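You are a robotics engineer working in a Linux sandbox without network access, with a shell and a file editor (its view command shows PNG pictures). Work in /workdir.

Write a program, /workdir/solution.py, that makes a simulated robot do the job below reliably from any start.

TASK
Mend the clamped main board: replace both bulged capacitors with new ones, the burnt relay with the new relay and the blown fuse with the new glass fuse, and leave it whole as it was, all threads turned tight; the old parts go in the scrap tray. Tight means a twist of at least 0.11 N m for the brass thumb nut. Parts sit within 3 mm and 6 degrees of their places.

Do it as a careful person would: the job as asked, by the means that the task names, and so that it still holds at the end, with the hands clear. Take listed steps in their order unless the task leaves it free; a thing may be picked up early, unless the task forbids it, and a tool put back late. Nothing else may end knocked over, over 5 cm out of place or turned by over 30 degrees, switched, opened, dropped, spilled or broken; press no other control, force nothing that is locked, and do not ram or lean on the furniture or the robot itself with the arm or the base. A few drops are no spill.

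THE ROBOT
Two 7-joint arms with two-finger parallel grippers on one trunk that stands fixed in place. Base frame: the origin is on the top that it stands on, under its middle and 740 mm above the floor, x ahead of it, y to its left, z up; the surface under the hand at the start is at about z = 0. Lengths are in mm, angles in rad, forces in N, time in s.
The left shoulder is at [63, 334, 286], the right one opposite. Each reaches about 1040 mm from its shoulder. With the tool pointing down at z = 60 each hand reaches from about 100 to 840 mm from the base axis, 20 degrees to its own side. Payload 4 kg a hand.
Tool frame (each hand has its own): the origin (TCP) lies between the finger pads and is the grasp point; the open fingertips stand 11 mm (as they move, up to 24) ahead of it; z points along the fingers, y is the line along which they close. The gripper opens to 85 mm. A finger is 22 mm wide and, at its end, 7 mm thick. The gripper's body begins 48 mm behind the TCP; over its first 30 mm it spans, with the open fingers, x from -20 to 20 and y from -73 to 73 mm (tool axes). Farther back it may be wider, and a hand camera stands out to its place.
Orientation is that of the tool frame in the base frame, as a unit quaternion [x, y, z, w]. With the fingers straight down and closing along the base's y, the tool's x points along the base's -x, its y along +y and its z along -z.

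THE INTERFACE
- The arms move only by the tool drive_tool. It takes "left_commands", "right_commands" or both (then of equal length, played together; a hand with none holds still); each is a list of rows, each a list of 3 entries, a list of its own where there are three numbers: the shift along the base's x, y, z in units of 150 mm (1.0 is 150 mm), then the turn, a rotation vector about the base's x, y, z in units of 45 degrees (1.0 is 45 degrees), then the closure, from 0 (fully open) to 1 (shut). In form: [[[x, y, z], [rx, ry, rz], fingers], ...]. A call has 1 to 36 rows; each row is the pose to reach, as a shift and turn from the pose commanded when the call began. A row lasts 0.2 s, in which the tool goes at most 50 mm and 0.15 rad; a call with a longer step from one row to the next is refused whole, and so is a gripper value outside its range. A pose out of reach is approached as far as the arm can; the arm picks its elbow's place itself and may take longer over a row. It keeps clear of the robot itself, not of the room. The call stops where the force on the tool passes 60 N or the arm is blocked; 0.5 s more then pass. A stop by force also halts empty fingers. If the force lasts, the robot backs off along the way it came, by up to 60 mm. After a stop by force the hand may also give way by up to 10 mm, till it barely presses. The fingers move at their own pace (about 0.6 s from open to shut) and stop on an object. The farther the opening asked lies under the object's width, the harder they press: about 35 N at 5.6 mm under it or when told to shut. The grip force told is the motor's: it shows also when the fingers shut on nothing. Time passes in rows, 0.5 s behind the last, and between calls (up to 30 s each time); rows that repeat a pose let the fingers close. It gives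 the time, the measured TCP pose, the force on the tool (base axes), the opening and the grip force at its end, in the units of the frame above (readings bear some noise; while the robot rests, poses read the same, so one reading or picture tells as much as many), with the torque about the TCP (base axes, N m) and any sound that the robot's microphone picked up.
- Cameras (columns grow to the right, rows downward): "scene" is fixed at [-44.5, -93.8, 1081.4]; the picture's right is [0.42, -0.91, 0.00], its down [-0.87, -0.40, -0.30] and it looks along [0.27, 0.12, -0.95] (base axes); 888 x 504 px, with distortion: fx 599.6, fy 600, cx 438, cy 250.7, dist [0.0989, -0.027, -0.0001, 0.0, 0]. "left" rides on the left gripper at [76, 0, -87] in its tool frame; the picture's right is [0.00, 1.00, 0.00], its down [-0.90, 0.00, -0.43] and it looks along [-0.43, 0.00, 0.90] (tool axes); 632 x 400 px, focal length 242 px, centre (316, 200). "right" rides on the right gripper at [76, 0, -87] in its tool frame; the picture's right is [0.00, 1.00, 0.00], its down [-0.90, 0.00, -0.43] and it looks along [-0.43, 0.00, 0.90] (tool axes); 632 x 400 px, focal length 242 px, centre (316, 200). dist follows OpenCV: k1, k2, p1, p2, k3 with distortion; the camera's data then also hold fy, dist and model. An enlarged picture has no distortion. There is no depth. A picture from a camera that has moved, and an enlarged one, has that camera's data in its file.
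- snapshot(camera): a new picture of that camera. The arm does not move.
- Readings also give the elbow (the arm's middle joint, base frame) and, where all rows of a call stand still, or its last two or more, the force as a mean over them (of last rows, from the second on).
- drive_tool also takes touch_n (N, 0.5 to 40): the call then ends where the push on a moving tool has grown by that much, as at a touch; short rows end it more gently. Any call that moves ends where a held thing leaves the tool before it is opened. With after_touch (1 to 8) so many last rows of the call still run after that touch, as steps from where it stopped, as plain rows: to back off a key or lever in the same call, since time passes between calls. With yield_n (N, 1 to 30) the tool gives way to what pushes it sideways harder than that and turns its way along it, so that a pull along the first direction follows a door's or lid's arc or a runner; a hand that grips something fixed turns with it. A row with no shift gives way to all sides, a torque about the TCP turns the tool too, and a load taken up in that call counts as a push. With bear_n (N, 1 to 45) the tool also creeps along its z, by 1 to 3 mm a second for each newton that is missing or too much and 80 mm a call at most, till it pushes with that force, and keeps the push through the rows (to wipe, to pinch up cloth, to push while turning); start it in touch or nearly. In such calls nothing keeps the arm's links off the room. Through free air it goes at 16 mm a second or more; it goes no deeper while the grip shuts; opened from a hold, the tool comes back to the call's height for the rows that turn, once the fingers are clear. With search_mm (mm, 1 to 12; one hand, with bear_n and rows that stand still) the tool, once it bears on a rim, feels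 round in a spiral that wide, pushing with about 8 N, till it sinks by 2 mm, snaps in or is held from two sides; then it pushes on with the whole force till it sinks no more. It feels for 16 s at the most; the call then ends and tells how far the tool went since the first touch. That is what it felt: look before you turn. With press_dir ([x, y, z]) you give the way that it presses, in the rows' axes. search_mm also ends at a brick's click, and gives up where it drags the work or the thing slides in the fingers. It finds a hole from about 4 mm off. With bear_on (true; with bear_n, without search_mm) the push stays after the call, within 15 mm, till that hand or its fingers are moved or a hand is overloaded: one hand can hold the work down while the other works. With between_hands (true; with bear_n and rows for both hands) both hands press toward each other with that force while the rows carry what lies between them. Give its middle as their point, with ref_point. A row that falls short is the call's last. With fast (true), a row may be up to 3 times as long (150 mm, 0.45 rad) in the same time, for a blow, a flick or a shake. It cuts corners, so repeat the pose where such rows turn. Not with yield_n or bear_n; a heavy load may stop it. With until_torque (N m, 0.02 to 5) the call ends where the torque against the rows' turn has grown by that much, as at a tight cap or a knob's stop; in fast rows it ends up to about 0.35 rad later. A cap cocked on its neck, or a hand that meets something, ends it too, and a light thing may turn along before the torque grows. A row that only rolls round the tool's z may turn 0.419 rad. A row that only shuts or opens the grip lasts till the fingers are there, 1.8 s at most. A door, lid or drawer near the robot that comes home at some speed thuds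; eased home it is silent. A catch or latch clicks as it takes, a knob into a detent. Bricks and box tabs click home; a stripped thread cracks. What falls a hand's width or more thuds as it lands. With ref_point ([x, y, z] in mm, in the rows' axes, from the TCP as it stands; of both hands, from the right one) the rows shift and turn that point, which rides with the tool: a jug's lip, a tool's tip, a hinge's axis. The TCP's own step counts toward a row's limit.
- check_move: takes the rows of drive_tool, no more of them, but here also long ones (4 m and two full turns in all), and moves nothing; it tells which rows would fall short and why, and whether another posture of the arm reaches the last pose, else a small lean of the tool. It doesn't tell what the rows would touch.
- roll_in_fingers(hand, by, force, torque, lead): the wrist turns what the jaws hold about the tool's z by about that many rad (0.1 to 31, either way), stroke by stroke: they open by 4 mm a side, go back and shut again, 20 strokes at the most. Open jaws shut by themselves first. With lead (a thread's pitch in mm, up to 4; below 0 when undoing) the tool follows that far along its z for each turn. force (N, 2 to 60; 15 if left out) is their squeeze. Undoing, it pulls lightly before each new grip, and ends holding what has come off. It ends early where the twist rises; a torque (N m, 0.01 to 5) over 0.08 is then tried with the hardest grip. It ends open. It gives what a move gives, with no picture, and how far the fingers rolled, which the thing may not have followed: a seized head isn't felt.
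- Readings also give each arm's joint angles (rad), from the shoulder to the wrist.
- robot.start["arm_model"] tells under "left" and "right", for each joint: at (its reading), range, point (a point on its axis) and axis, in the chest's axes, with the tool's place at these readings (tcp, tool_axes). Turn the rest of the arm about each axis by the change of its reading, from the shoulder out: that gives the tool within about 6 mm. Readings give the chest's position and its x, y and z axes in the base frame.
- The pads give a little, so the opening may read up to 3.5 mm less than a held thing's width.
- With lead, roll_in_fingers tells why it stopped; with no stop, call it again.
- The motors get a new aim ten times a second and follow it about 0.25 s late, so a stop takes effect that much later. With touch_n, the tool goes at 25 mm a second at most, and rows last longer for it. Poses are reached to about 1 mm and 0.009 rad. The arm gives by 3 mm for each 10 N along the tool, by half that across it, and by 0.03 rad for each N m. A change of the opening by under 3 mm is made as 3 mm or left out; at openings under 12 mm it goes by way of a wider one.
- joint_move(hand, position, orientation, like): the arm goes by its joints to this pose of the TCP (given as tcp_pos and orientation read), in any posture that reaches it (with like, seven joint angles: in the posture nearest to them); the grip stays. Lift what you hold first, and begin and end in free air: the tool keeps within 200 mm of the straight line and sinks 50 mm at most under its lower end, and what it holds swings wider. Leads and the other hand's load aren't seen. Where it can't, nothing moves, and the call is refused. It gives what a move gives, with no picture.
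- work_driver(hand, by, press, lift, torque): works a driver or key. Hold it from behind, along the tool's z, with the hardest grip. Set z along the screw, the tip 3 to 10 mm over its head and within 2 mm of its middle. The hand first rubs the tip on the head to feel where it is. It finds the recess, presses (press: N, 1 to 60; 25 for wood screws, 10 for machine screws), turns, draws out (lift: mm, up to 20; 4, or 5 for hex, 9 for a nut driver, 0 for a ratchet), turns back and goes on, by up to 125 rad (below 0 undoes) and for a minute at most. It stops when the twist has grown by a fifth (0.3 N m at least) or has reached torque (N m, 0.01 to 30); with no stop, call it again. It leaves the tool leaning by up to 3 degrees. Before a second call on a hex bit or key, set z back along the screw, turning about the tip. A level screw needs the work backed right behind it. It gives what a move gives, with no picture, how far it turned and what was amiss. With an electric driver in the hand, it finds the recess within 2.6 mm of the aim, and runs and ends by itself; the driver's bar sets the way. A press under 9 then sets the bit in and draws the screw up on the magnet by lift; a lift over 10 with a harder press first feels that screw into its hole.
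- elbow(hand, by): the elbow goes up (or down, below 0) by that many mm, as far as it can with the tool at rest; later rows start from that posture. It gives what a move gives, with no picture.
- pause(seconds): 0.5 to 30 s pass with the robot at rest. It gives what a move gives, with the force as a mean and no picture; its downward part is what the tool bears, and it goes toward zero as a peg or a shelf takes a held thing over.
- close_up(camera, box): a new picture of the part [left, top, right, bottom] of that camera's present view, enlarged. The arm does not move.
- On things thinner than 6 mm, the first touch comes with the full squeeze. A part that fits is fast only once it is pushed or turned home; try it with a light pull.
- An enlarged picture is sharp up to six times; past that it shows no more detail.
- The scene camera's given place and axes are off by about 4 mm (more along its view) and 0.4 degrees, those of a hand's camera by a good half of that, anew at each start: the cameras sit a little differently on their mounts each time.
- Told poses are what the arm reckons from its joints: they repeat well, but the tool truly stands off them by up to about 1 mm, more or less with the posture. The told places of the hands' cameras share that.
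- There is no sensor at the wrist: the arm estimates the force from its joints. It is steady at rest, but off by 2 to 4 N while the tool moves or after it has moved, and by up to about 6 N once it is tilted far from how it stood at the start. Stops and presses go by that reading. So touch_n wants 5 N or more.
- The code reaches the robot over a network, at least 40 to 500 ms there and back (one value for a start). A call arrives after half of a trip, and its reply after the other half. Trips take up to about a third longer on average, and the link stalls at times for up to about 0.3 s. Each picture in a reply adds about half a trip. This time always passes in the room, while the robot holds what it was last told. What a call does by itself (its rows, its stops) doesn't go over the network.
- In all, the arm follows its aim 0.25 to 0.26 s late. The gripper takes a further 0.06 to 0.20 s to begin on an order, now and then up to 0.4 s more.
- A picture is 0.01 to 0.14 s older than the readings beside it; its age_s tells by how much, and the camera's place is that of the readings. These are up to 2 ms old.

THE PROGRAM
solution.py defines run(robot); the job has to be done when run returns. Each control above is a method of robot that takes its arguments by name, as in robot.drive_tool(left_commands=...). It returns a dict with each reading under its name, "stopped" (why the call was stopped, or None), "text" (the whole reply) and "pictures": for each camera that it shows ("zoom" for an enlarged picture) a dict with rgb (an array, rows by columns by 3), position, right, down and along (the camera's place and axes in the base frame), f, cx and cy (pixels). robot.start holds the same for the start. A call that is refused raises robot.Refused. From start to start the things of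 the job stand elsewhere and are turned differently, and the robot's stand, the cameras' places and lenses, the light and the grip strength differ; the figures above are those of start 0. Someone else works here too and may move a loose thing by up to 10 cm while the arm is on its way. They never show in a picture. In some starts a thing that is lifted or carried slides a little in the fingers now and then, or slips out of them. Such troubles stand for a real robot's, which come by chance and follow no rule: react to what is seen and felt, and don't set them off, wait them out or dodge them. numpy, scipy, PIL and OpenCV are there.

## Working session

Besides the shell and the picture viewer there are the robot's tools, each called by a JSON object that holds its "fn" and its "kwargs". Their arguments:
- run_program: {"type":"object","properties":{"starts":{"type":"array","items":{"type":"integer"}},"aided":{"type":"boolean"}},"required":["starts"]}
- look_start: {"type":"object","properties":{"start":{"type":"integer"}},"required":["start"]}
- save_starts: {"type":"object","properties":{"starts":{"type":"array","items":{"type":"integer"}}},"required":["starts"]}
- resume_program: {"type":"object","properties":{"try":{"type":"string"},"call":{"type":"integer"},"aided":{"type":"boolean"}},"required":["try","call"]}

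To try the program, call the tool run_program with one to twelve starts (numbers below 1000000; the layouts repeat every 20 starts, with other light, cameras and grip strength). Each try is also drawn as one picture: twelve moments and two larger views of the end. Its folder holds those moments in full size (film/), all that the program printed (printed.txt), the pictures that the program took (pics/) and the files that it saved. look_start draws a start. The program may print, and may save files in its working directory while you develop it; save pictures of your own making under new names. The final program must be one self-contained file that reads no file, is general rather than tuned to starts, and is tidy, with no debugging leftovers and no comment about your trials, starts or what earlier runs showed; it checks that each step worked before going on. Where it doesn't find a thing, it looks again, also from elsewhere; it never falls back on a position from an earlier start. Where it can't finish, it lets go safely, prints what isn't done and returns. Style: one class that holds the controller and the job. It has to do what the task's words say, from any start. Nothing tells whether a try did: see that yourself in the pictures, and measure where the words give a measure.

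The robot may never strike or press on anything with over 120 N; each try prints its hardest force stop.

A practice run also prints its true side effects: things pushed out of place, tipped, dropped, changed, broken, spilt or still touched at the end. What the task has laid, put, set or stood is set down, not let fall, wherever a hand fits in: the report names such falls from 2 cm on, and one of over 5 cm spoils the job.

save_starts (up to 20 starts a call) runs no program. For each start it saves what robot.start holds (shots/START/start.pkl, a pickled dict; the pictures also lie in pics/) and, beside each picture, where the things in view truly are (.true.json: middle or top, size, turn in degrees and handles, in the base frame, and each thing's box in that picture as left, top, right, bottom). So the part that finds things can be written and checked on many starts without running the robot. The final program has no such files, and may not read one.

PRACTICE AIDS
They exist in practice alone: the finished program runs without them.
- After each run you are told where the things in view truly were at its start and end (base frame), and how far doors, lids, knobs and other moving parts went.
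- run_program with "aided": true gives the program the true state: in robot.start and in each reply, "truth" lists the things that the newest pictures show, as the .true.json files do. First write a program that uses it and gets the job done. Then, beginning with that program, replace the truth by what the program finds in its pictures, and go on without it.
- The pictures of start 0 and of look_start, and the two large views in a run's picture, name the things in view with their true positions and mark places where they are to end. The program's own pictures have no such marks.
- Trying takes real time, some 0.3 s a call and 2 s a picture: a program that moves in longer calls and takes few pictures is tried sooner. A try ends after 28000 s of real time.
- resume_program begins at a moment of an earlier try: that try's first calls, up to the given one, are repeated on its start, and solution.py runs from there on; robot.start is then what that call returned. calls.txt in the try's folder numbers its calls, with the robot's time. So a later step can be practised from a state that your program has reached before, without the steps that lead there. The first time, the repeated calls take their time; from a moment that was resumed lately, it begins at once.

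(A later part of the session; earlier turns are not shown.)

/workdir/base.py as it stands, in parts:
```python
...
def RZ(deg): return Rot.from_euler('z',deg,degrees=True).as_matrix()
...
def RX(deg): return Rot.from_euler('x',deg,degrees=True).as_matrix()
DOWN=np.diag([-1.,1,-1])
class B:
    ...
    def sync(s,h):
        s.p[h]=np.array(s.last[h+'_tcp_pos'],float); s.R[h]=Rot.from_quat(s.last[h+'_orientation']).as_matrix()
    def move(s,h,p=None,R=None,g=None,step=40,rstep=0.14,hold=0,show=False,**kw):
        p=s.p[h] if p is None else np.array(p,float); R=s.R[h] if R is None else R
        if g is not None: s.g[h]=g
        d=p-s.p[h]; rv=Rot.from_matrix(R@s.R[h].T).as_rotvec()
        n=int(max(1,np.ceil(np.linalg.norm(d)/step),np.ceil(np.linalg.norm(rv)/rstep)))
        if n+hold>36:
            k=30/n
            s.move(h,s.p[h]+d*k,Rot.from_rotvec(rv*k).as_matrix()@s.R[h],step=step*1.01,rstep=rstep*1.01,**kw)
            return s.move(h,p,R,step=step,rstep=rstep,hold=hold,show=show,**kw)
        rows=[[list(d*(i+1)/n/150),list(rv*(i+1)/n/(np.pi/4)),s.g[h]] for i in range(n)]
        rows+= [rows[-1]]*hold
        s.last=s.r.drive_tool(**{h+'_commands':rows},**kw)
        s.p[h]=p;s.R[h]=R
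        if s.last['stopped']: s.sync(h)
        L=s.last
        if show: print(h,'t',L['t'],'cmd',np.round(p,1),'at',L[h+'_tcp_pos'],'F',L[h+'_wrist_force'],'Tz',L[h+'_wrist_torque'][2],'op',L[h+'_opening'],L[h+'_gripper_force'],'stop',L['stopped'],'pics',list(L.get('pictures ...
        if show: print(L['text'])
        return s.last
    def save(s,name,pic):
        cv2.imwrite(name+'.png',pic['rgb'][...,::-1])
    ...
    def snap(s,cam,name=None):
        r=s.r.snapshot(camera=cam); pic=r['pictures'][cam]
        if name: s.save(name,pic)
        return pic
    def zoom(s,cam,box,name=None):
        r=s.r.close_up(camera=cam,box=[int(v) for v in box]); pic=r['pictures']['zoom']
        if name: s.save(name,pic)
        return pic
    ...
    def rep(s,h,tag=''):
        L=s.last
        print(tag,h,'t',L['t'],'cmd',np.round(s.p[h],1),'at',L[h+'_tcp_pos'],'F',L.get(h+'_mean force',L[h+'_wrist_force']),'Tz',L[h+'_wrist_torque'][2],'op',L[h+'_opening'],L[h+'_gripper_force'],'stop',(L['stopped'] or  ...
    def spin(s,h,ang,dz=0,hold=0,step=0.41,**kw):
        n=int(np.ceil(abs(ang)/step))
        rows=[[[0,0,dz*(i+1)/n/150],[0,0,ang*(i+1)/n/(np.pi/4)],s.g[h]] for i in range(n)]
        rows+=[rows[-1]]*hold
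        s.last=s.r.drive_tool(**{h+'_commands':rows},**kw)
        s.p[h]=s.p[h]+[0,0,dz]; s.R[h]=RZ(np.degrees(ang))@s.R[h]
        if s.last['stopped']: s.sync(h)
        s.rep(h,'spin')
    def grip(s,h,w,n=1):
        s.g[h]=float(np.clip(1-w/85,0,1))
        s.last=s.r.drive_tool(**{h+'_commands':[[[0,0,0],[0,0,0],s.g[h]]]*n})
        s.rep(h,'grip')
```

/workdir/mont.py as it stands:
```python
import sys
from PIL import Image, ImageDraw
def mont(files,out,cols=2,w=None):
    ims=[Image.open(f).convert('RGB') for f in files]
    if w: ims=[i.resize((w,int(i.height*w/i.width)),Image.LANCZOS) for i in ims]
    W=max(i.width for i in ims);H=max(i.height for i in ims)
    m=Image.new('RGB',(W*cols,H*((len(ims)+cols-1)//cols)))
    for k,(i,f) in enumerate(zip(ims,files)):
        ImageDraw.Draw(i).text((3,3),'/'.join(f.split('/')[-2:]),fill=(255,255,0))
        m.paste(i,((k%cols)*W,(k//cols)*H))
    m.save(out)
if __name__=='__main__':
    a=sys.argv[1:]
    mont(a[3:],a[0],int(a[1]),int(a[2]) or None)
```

View /workdir/v/b.png

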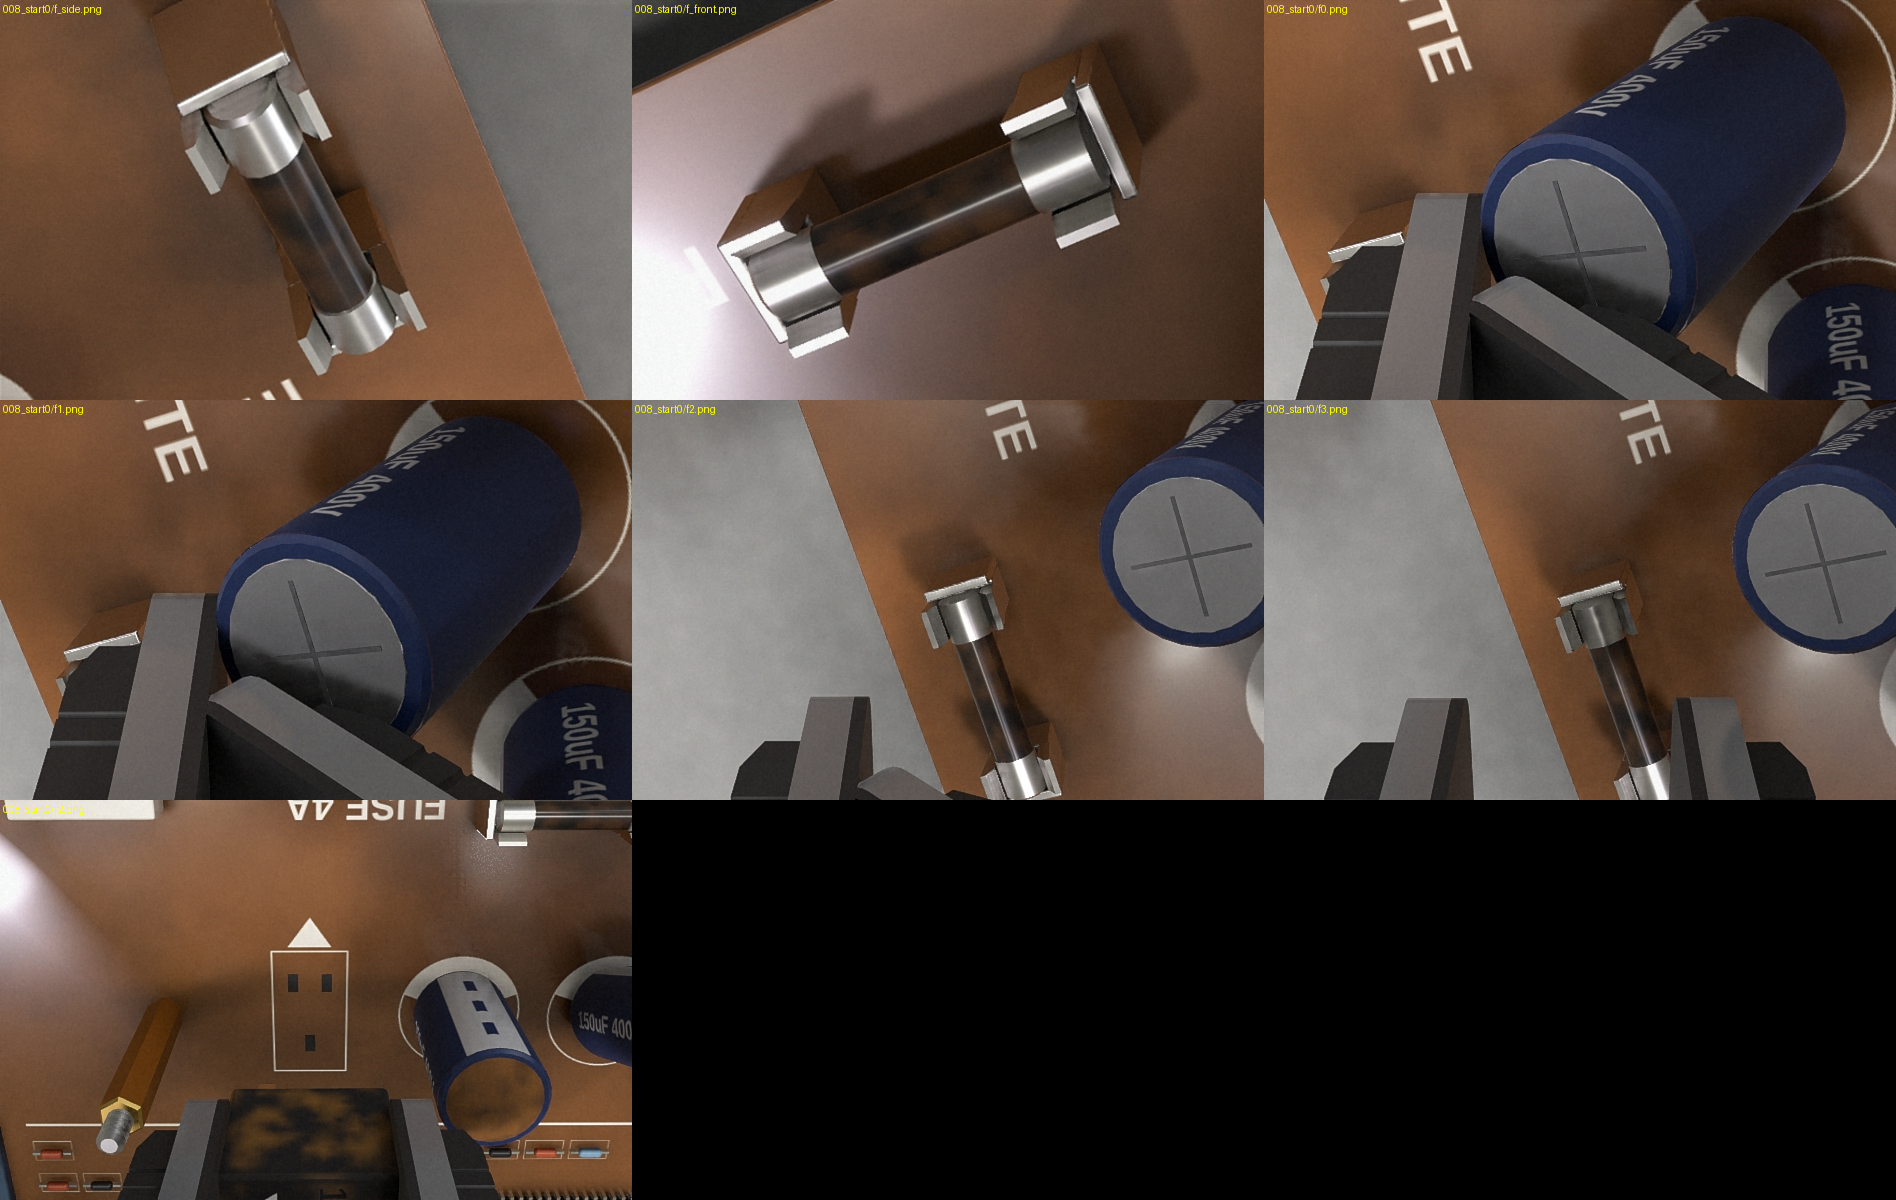

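```bash
cd /workdir
python3 - <<'E'
s=open('base.py').read()
s=s.replace("""        if s.last['stopped']: s.sync(h)
        L=s.last
""","""        if s.last['stopped']: s.sync(h)
        L=s.last
        ex=[l for l in L['text'].split('\\n') if not l.startswith(('t:','left','right','chest','heard'))]
        if ex: print('   TEXT',ex)
""")
open('base.py','w').write(s)
E
cat > e7.py <<'E'
import time
def run(robot):
    b=B(robot)
    h='right'
    Y=RZ(-90)@DOWN
    def tr(n): print([(t['name'],t['centre'],t['yaw'],t['tilt']) for t in robot.snapshot(camera=h).get('truth',[]) if n in t['name']])
    rv=Rot.from_matrix(RX(45)@RZ(90)).as_rotvec()
    print(robot.check_move(right_commands=[[[-99/150,-40/150,-45/150],list(rv/(np.pi/4)),0.2]]))
    b.move(h,[191,30,110],Y,g=1-20/85)
    b.move(h,[191,30,67],step=10,hold=2); b.rep(h)
    b.zoom(h,[256,190,376,266],'f0')
    b.grip(h,0,3)
    b.zoom(h,[256,190,376,266],'f1')
    for k in range(5):
        b.move(h,b.p[h]+[0,0,2.5],hold=2); b.rep(h,'pull')
    b.move(h,[191,30,100])
    b.zoom(h,[246,160,386,250],'f2')
    tr('fuse')
    b.move(h,[191,30,78])
    for z in (73,70,67,64,61):
        b.move(h,[191,30,z],hold=2,step=2); b.rep(h,'push')
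        if 'snap' in b.last['text']: break
    b.move(h,[191,30,67],hold=2)
    b.grip(h,24)
    b.move(h,[191,30,100])
    b.zoom(h,[246,160,386,250],'f3')
    tr('fuse')
    b.move(h,[191,30,170])
    b.move(h,[350,-420,170],Y,g=1-70/85)
    b.move(h,[350,-420,50]); b.rep(h)
    b.grip(h,0)
    b.move(h,[350,-420,180])
    b.move(h,[240,30,180])
    b.move(h,[240,30,105],step=20,hold=1); b.rep(h)
    b.snap(h,'c0')
    b.move(h,[240,30,80],touch_n=8); b.rep(h)
    b.snap(h,'c1'); tr('cover')
    b.grip(h,70)
    b.move(h,[240,30,170])
    b.move(h,[401,-300,170],RZ(60)@DOWN,g=1-30/85)
    b.move(h,[401,-300,25.5]); b.rep(h)
    b.grip(h,0)
    b.move(h,[401,-300,160])
    b.move(h,[240,-59,160])
    b.move(h,[240,-59,122],hold=1); b.rep(h)
    b.zoom(h,[246,160,386,250],'n0')
    b.move(h,[240,-59,105],touch_n=6); b.rep(h)
    b.zoom(h,[246,160,386,250],'n1'); tr('nut')
    z=b.last[h+'_tcp_pos'][2]
    b.move(h,b.p[h]+[0,0,-2],hold=2); b.rep(h)
    b.spin(h,-5.2,dz=-0.66,hold=2)
    b.move(h,b.p[h]+[0,0,6],hold=3); b.rep(h,'pull')
    tr('nut')
E
cat base.py e7.py > solution.py
```

```text
(no output)
```

{"fn": "resume_program", "kwargs": {"try": "005_start0", "call": 132, "aided": true}}

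```text
start 0: the program ran to its end; ended at 349 s after 52 calls; force stops 1, the hardest at 76 N; side effects: none; picture: runs/009_start0/film.png
truly, at the start (base frame, mm): shield cover middle [240.0, 30.0, 60.0], turned -90.0 degrees; filter capacitor middle [309.0, -311.0, 11.0], turned 36.0 degrees; filter capacitor middle [134.0, -269.0, 11.0], turned 42.0 degrees; relay middle [196.0, -131.0, 7.0], turned 106.0 degrees; glass fuse middle [194.0, -230.0, 31.0], turned -90.0 degrees; brass thumb nut middle [240.0, 119.0, 90.0], turned -90.0 degrees; brass thumb nut middle [240.0, -59.0, 90.0], turned -90.0 degrees; blown fuse middle [191.0, 30.0, 46.0], turned -90.0 degrees; scrap top [370.0, 280.0, 4.0], turned -90.0 degrees; main board leaflet middle [516.0, -33.0, 133.0], turned -98.0 degrees; lock ring middle [430.0, 465.0, 6.0], turned -90.0 degrees; television leaflet middle [578.0, 630.0, 133.0], turned -90.0 degrees; magnet sleeve middle [430.0, 540.0, 15.0], turned -90.0 degrees; scrap tray middle [370.0, 280.0, 14.0], turned -90.0 degrees; six-pole ring middle [285.0, 470.0, 21.0], turned -90.0 degrees; button board middle [361.0, 580.0, 28.0], turned -90.0 degrees
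truly, at the end (base frame, mm): shield cover middle [239.0, 30.0, 60.0], turned -90.0 degrees; filter capacitor middle [309.0, -311.0, 11.0], turned 36.0 degrees; filter capacitor middle [134.0, -269.0, 11.0], turned 42.0 degrees; relay middle [196.0, -131.0, 7.0], turned 106.0 degrees; glass fuse middle [194.0, -230.0, 31.0], turned -90.0 degrees; brass thumb nut middle [441.0, -299.0, 7.0], turned 48.0 degrees; brass thumb nut middle [401.0, -300.0, 7.0], turned 33.0 degrees; scrap top [370.0, 280.0, 4.0], turned -90.0 degrees; main board leaflet middle [516.0, -31.0, 133.0], turned -98.0 degrees; lock ring middle [430.0, 465.0, 6.0], turned -90.0 degrees; television leaflet middle [578.0, 630.0, 133.0], turned -90.0 degrees; scrap tray middle [370.0, 280.0, 14.0], turned -90.0 degrees; magnet sleeve middle [430.0, 540.0, 15.0], turned -90.0 degrees; six-pole ring middle [285.0, 470.0, 21.0], turned -90.0 degrees; button board middle [361.0, 580.0, 28.0], turned -90.0 degrees; purity ring middle [285.0, 540.0, 21.0], turned -90.0 degrees
0.06] Tz -0.06 op 70.5 0.0 stop 
   TEXT ['stops so far: 1, the hardest at 76 N']
   TEXT ['the right upper arm leant on something, up to 63 N', 'hardest press of base, trunk or arm so far: 46 N', 'stops so far: 2, the hardest at 76 N', 'stopped in row 19 (right hand): the arm was blocked (upper arm on something outside); the commanded pose is now the measured one']
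   TEXT ['the right upper arm leant on something, up to 21 N', 'hardest press of base, trunk or arm so far: 46 N', 'stops so far: 3, the hardest at 76 N', 'stopped in row 2 (right hand): the arm was blocked; the commanded pose is now the measured one']
 right t 331.4 cmd [ 394.8 -278.6  157. ] at [394.8, -278.6, 157.0] F [-2.1, 0.0, 0.1] Tz -0.17 op 30.4 0.0 stop stopped in row 2 (right hand): the arm was blocked; the comm
grip right t 332.6 cmd [ 394.8 -278.6  157. ] at [394.9, -278.7, 157.1] F [-2.02, 0.08, 0.13] Tz -0.14 op 0.0 26.1 stop 
   TEXT ['the right upper arm leant on something, up to 43 N', 'hardest press of base, trunk or arm so far: 46 N', 'stops so far: 4, the hardest at 76 N', 'stopped in row 1 (right hand): the arm was blocked (upper arm on something outside); the commanded pose is now the measured one']
   TEXT ['hardest press of base, trunk or arm so far: 46 N', 'stops so far: 4, the hardest at 76 N']
   TEXT ['hardest press of base, trunk or arm so far: 46 N', 'stops so far: 4, the hardest at 76 N']
 right t 338.1 cmd [240. -59. 122.] at [240.2, -59.5, 122.2] F [-1.2, 2.5, -0.5] Tz 0.08 op 0.0 25.7 stop 
   TEXT ['hardest press of base, trunk or arm so far: 46 N', 'stops so far: 4, the hardest at 76 N', "stopped in row 1 (right hand): the force on the tool changed by as much as was asked; the commanded pose now lies on the row's line, as far along as the tool got"]
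 right t 339.7 cmd [240.  -60.  113.4] at [240.0, -60.0, 113.4] F [-2.4, 1.4, 0.8] Tz 0.1 op 0.0 26.3 stop stopped in row 1 (right hand): the force on the tool changed
[]
   TEXT ['hardest press of base, trunk or arm so far: 46 N', 'stops so far: 4, the hardest at 76 N']
 right t 341.3 cmd [240.  -60.  111.4] at [240.1, -60.1, 113.4] F [-2.71, 0.23, 5.68] Tz 0.11 op 0.0 25.8 stop 
spin right t 346.1 cmd [240.  -60.  110.7] at [239.9, -60.5, 113.5] F [-3.53, 0.46, 8.74] Tz 0.02 op 0.0 25.5 stop 
   TEXT ['hardest press of base, trunk or arm so far: 46 N', 'stops so far: 4, the hardest at 76 N']
pull right t 348.3 cmd [240.  -60.  116.7] at [239.9, -59.1, 116.8] F [-0.39, 2.26, -0.77] Tz -0.05 op 0.0 25.9 stop 
[]
```

```bash
cd /workdir; R=runs/009_start0; cat $R/printed.txt | cut -c1-700 | sed 's/right t //' | head -20; python3 mont.py v/b.png 3 0 $R/{f0,f1,f2,c0,n0,n1}.png
```

```text
{'stopped': None, 'text': 'right hand would fall short: row 1 (row 1: joint 4, 7 at its end (1 is at the shoulder); short by 37.0 mm and 0.541 rad; no clear posture reaches the last pose from here; it does with the tool turned by [-0.262, 0.0, 0.0] rad about the base axes)', 'right hand would fall short': 'row 1 (row 1: joint 4, 7 at its end (1 is at the shoulder); short by 37.0 mm and 0.541 rad; no clear posture reaches the last pose from here; it does with the tool turned by [-0.262, 0.0, 0.0] rad about the base axes)', 'truth': [{'name': 'shield cover', 'centre': [350.0, -420.0, 24.0], 'size': [204.0, 52.0, 47.0], 'yaw': -90.0, 'tilt': 0, 'foot_top_z': [0.0, 47.0]}, {'name': 'filter capac
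 282.1 cmd [191.  30.  67.] at [190.7, 29.6, 66.8] F [0.14, 2.46, -0.23] Tz -0.08 op 19.7 0.0 stop 
grip 283.9 cmd [191.  30.  67.] at [191.0, 29.7, 66.9] F [0.72, 2.23, 0.6] Tz -0.11 op 10.4 34.8 stop 
pull 285.3 cmd [191.   30.   69.5] at [191.0, 29.7, 66.9] F [0.83, 3.37, -3.28] Tz -0.12 op 10.4 34.6 stop 
pull 286.6 cmd [191.  30.  72.] at [191.0, 29.7, 66.9] F [0.69, 4.91, -12.28] Tz 0.0 op 10.4 35.0 stop 
pull 287.8 cmd [191.   30.   74.5] at [191.0, 29.7, 66.9] F [0.87, 5.88, -18.05] Tz 0.04 op 10.4 35.2 stop 
pull 289.0 cmd [191.  30.  77.] at [191.0, 29.6, 66.9] F [1.39, 7.76, -25.35] Tz -0.07 op 10.4 34.6 stop 
pull 290.2 cmd [191.   30.   79.5] at [191.0, 29.6, 66.9] F [1.76, 9.01, -30.27] Tz 0.02 op 10.4 34.9 stop 
   TEXT ['stops so far: 1, the hardest at 76 N', 'stopped in row 1 (right hand): the force on the tool passed its limit at 76 N (the readings are from after the stop); the commanded pose is now the measured one']
[('glass fuse', [194.0, -230.0, 31.0], -90.0, 11), ('blown fuse', [191.0, 30.0, 46.0], -90.0, 0)]
   TEXT ['stops so far: 1, the hardest at 76 N']
   TEXT ['stops so far: 1, the hardest at 76 N']
push 294.0 cmd [191.  30.  73.] at [191.1, 29.5, 67.0] F [0.69, 5.08, -14.97] Tz -0.01 op 10.4 34.9 stop 
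   TEXT ['stops so far: 1, the hardest at 76 N']
push 295.4 cmd [191.  30.  70.] at [191.1, 29.5, 67.0] F [0.13, 2.74, -9.11] Tz -0.18 op 10.4 34.8 stop 
   TEXT ['stops so far: 1, the hardest at 76 N']
push 296.9 cmd [191.  30.  67.] at [191.1, 29.6, 67.0] F [-0.6, 0.87, 0.32] Tz -0.04 op 10.4 35.0 stop 
   TEXT ['stops so far: 1, the hardest at 76 N']
push 298.3 cmd [191.  30.  64.] at [191.1, 29.6, 66.9] F [-1.17, -0.1, 7.31] Tz -0.16 op 10.4 34.8 stop 
   TEXT ['stops so far: 1, the hardest at 76 N']
```

View /workdir/v/b.png

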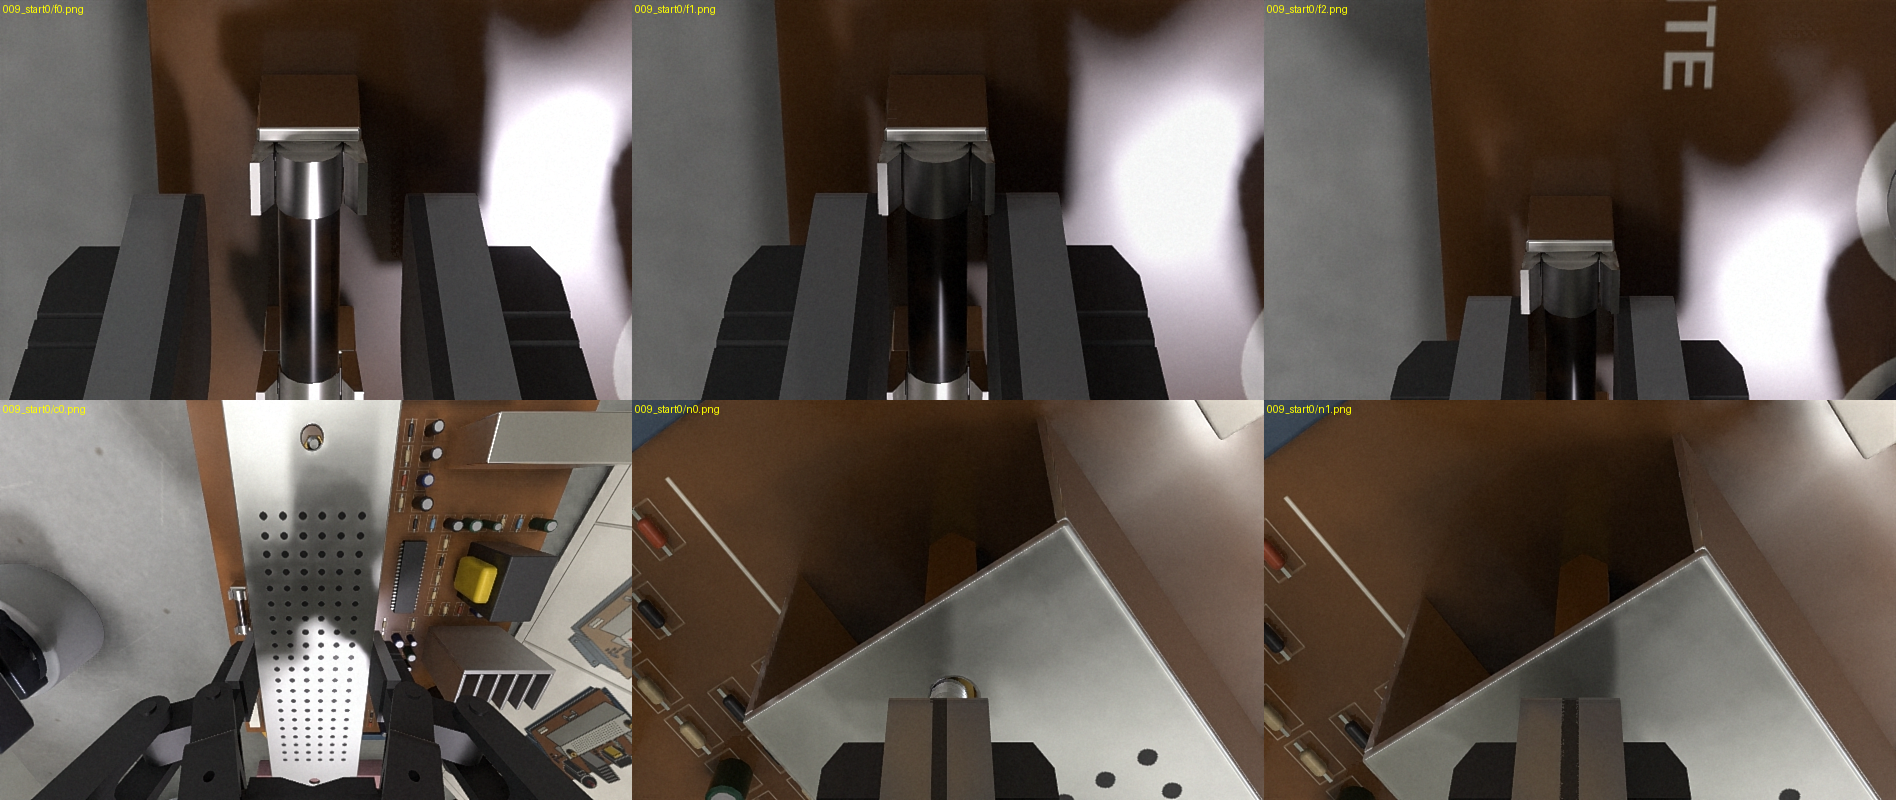

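```bash
cd /workdir
cat > ortho.py <<'E'
import numpy as np,cv2,pickle,json,sys
def proj(pic,P):
    d=P-pic['position']; z=d@pic['along']; x=d@pic['right']/z; y=d@pic['down']/z
    if 'dist' in pic:
        k1,k2,p1,p2,k3=pic['dist']; r2=x*x+y*y; k=1+k1*r2+k2*r2**2+k3*r2**3
        bad=(r2>1.2)
        x,y=x*k+2*p1*x*y+p2*(r2+2*x*x),y*k+p1*(r2+2*y*y)+2*p2*x*y
        x=np.where(bad,1e3,x)
    return np.stack([pic['cx']+pic['f']*x,pic['cy']+pic.get('fy',pic['f'])*y],-1)
def C(s):
    for t in json.load(open(f'shots/{s}/pics/000_scene.true.json'))['things']:
        if t['name']=='shield cover': return np.array(t['centre'][:2])
def ortho(pic,x0,x1,y0,y1,z,res):
    X,Y=np.meshgrid(np.arange(x1,x0,-res),np.arange(y1,y0,-res),indexing='ij')
    uv=proj(pic,np.stack([X,Y,0*X+z],-1)).astype(np.float32)
    return cv2.remap(pic['rgb'],uv[...,0],uv[...,1],cv2.INTER_LINEAR)
if __name__=='__main__':
    ims=[]
    for s in [12,15,7,14]:
        d=pickle.load(open(f'shots/{s}/start.pkl','rb')); c=C(s)
        im=ortho(d['pictures']['scene'],c[0]-450,c[0]+650,c[1]-900,c[1]+700,0,2).copy()
        for k in range(-400,700,100): cv2.line(im,(0,(650-k)//2),(800,(650-k)//2),(255,255,0),1); cv2.putText(im,str(k),(0,(650-k)//2),0,.4,(255,255,0))
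        for k in range(-800,700,100): cv2.line(im,((700-k)//2,0),((700-k)//2,550),(255,255,0),1); cv2.putText(im,str(k),((700-k)//2,10),0,.4,(255,255,0))
        ims.append(im)
    cv2.imwrite('v/a.png',np.vstack([np.hstack(ims[:2]),np.hstack(ims[2:])])[...,::-1])
E
python3 ortho.py
```

```text
(no output)
```

View /workdir/v/a.png

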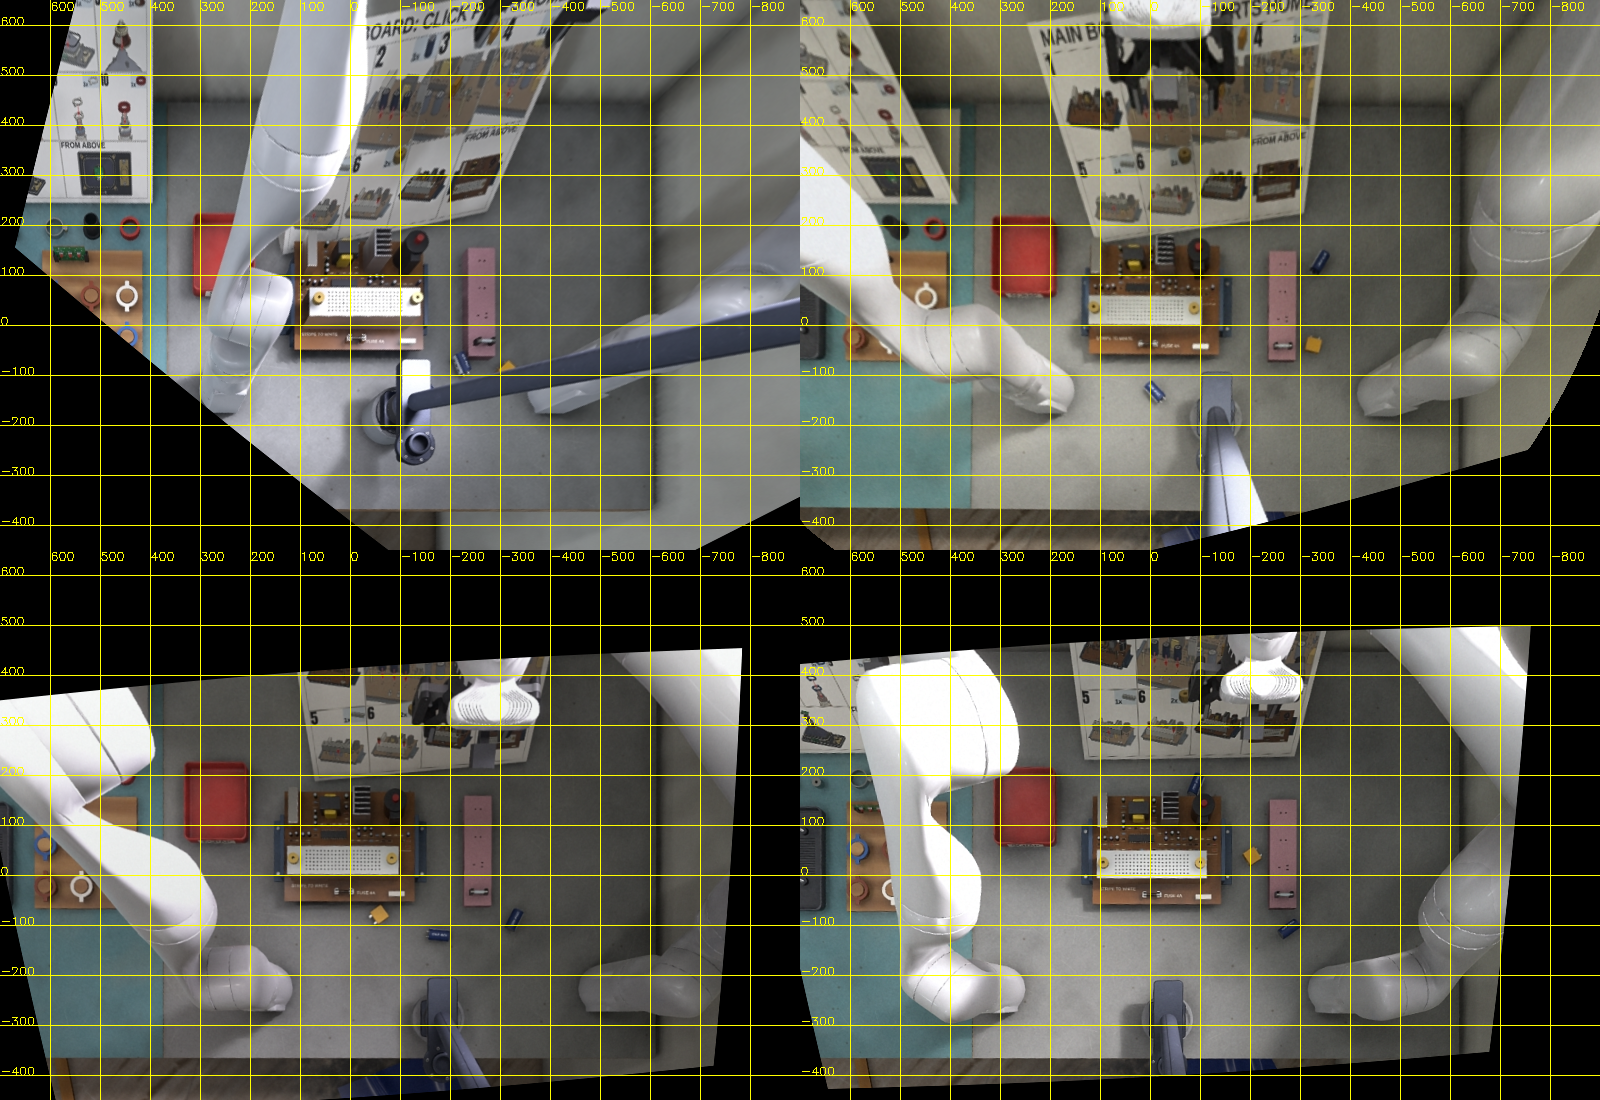

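```bash
cd /workdir
cat > kin.py <<'E'
import numpy as np
from scipy.spatial.transform import Rotation as Rot
class Kin:
    def __init__(s,start,h):
        m=start['arm_model'][h]; c=np.array(start['chest position'])
        s.at=np.array(m['at']); s.lim=np.array(m['range']); s.pt=np.array(m['point'])+c
        a=np.array(m['axis']); s.ax=a/np.linalg.norm(a,axis=1)[:,None]
        s.tcp=np.array(m['tcp'])+c; s.R0=Rot.from_matrix(np.array(m['tool_axes']).T).as_matrix()
    def fk(s,q):
        q=np.atleast_2d(q); n=len(q); R=np.tile(np.eye(3),(n,1,1)); t=np.zeros((n,3)); P=[];A=[]
        for i in range(7):
            P.append(R@s.pt[i]+t); A.append(R@s.ax[i])
            Ri=Rot.from_rotvec((q[:,i]-s.at[i])[:,None]*s.ax[i]).as_matrix()
            R=R@Ri; t=P[-1]-R@s.pt[i]
        return R@s.tcp+t,R@s.R0,np.stack(P,1),np.stack(A,1)
    def jac(s,q):
        p,R,P,A=s.fk(q)
        return p,R,np.concatenate([np.cross(A,p[:,None]-P),A],2).transpose(0,2,1)
E
cat > t1.py <<'E'
import pickle,numpy as np
from kin import *
from ortho import *
from scipy.optimize import least_squares
d=pickle.load(open('shots/0/start.pkl','rb')); k=Kin(d,'right')
for q in ([0.642,0.414,-0.436,2.175,0.298,0.609,1.848],[1.892,0.719,1.37,2.22,-0.899,0.974,-1.295],[0.11,0.913,-1.435,2.164,1.058,1.124,1.78]): print(k.fk(q)[0].round(1))
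def sim(q,ang):
    q=np.array(q)
    for i in range(200):
        J=k.jac(q)[2][0]; J[:3]/=1000; q=q+np.linalg.pinv(J)@np.array([0,0,0,0,0,ang/200])
    return q.round(2)
print(sim([0.642,0.414,-0.436,2.175,0.298,0.609,1.848],-4.448),'obs [1.892, 0.719, 1.37, 2.22, -0.899, 0.974, -1.295]')
print(sim([1.888,0.719,1.367,2.222,-0.901,0.97,-1.292],5.2),'obs [0.11, 0.913, -1.435, 2.164, 1.058, 1.124, 1.78]')
obs={'fl':{0:(408,333),1:(533,372),2:(456,327),3:(571,386),4:(358,364),5:(525,360),12:(506,324),13:(570,379)},
     'fr':{0:(433,342),1:(569,367),2:(491,328),3:(590,362),4:(380,378),5:(533,336),12:(524,307),13:(586,356)},
     'ring':{0:(380,430),1:(582,486),3:(690,440),4:(298,466),5:(640,384),12:(588,378),13:(688,432)},
     'polefoot':{0:(400,379),1:(566,426),2:(472,381),3:(633,401),4:(335,415),5:(582,363),12:(549,346),13:(628,398)}}
for n,o in obs.items():
    pics={s:pickle.load(open(f'shots/{s}/start.pkl','rb'))['pictures']['scene'] for s in o}
    r=least_squares(lambda P:np.concatenate([proj(pics[s],P)-uv for s,uv in o.items()]),[0,0,100.]); print(n,r.x.round(0),np.abs(r.fun).max().round(1))
E
python3 t1.py
cat > e8.py <<'E'
import time
def run(robot):
    b=B(robot); h='right'; k=Kin(robot.start,h)
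    def jm(q,h='right'):
        p,R,_,_=Kin(robot.start,h).fk(q); t=b.last['t']; t0=time.time()
        try:
            b.last=robot.joint_move(hand=h,position=p[0].tolist(),orientation=Rot.from_matrix(R[0]).as_quat().tolist(),like=list(map(float,q)))
        except robot.Refused as e: print('refused',q,p,e); return
        b.sync(h); print('jm',np.round(q,2),b.last[h+'_joint angles'],p.round(1),b.last[h+'_tcp_pos'],'dt',round(b.last['t']-t,1),'real',round(time.time()-t0,1),b.last['text'].split('chest axes')[1].split('\n')[1:])
    def ik(p,R,q):
        q=np.array(q,float)
        for i in range(60):
            pp,RR,J=k.jac(q); J=J[0]; J[:3]/=300
            e=np.r_[(p-pp[0])/300,Rot.from_matrix(R@RR[0].T).as_rotvec()]
            q=q+np.linalg.pinv(J)@e*0.4
        return q
    q=np.array([0.642,0.414,-0.436,2.175,0.298,0.609,1.848])
    q=ik(np.array([240,-59,170.]),DOWN,q); jm(q)
    q2=q.copy(); q2[6]=-2.9; jm(q2)
    q2[6]=2.9; jm(q2)
    q2[6]=0; jm(q2)
    for st in (0.1,0.2,0.41):
        for a in (2,-2):
            t0=time.time(); b.spin(h,a,step=st); print(st,b.last[h+'_joint angles'],round(time.time()-t0,1))
        jm(q2)
    jm(ik(np.array([480,-59,60.]),DOWN,q))
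    jm(ik(np.array([350,-420,200.]),DOWN,[-1.2,1.0,1.0,2.0,-1.0,1.0,0]))
    jm(q)
    b.move(h,[240,-59,140],g=1-28/85)
    b.move(h,[240,-59,108.5],step=20)
    q=np.array(b.last[h+'_joint angles']); q[6]=-2.9; jm(q)
    b.grip(h,0)
    q=np.array(b.last[h+'_joint angles']); q[6]=2.9; jm(q); b.rep(h)
    b.grip(h,28)
    q=np.array(b.last[h+'_joint angles']); q[6]=-2.9; jm(q)
E
cat base.py kin.py e8.py > solution.py
```

```text
[[239.7 -58.6 105.8]]
[[239.7 -59.  108.8]]
[[239.9 -59.6 108.2]]
[ 1.59  0.45  0.8   2.2  -0.52  0.68 -1.73] obs [1.892, 0.719, 1.37, 2.22, -0.899, 0.974, -1.295]
[ 0.95  0.37 -0.04  2.18  0.04  0.59  2.86] obs [0.11, 0.913, -1.435, 2.164, 1.058, 1.124, 1.78]
fl [77. 23. 89.] 5.9
fr [ 80. -23.  93.] 5.3
ring [-76.  -2. 107.] 5.4
polefoot [  1.   1. 104.] 6.7
```

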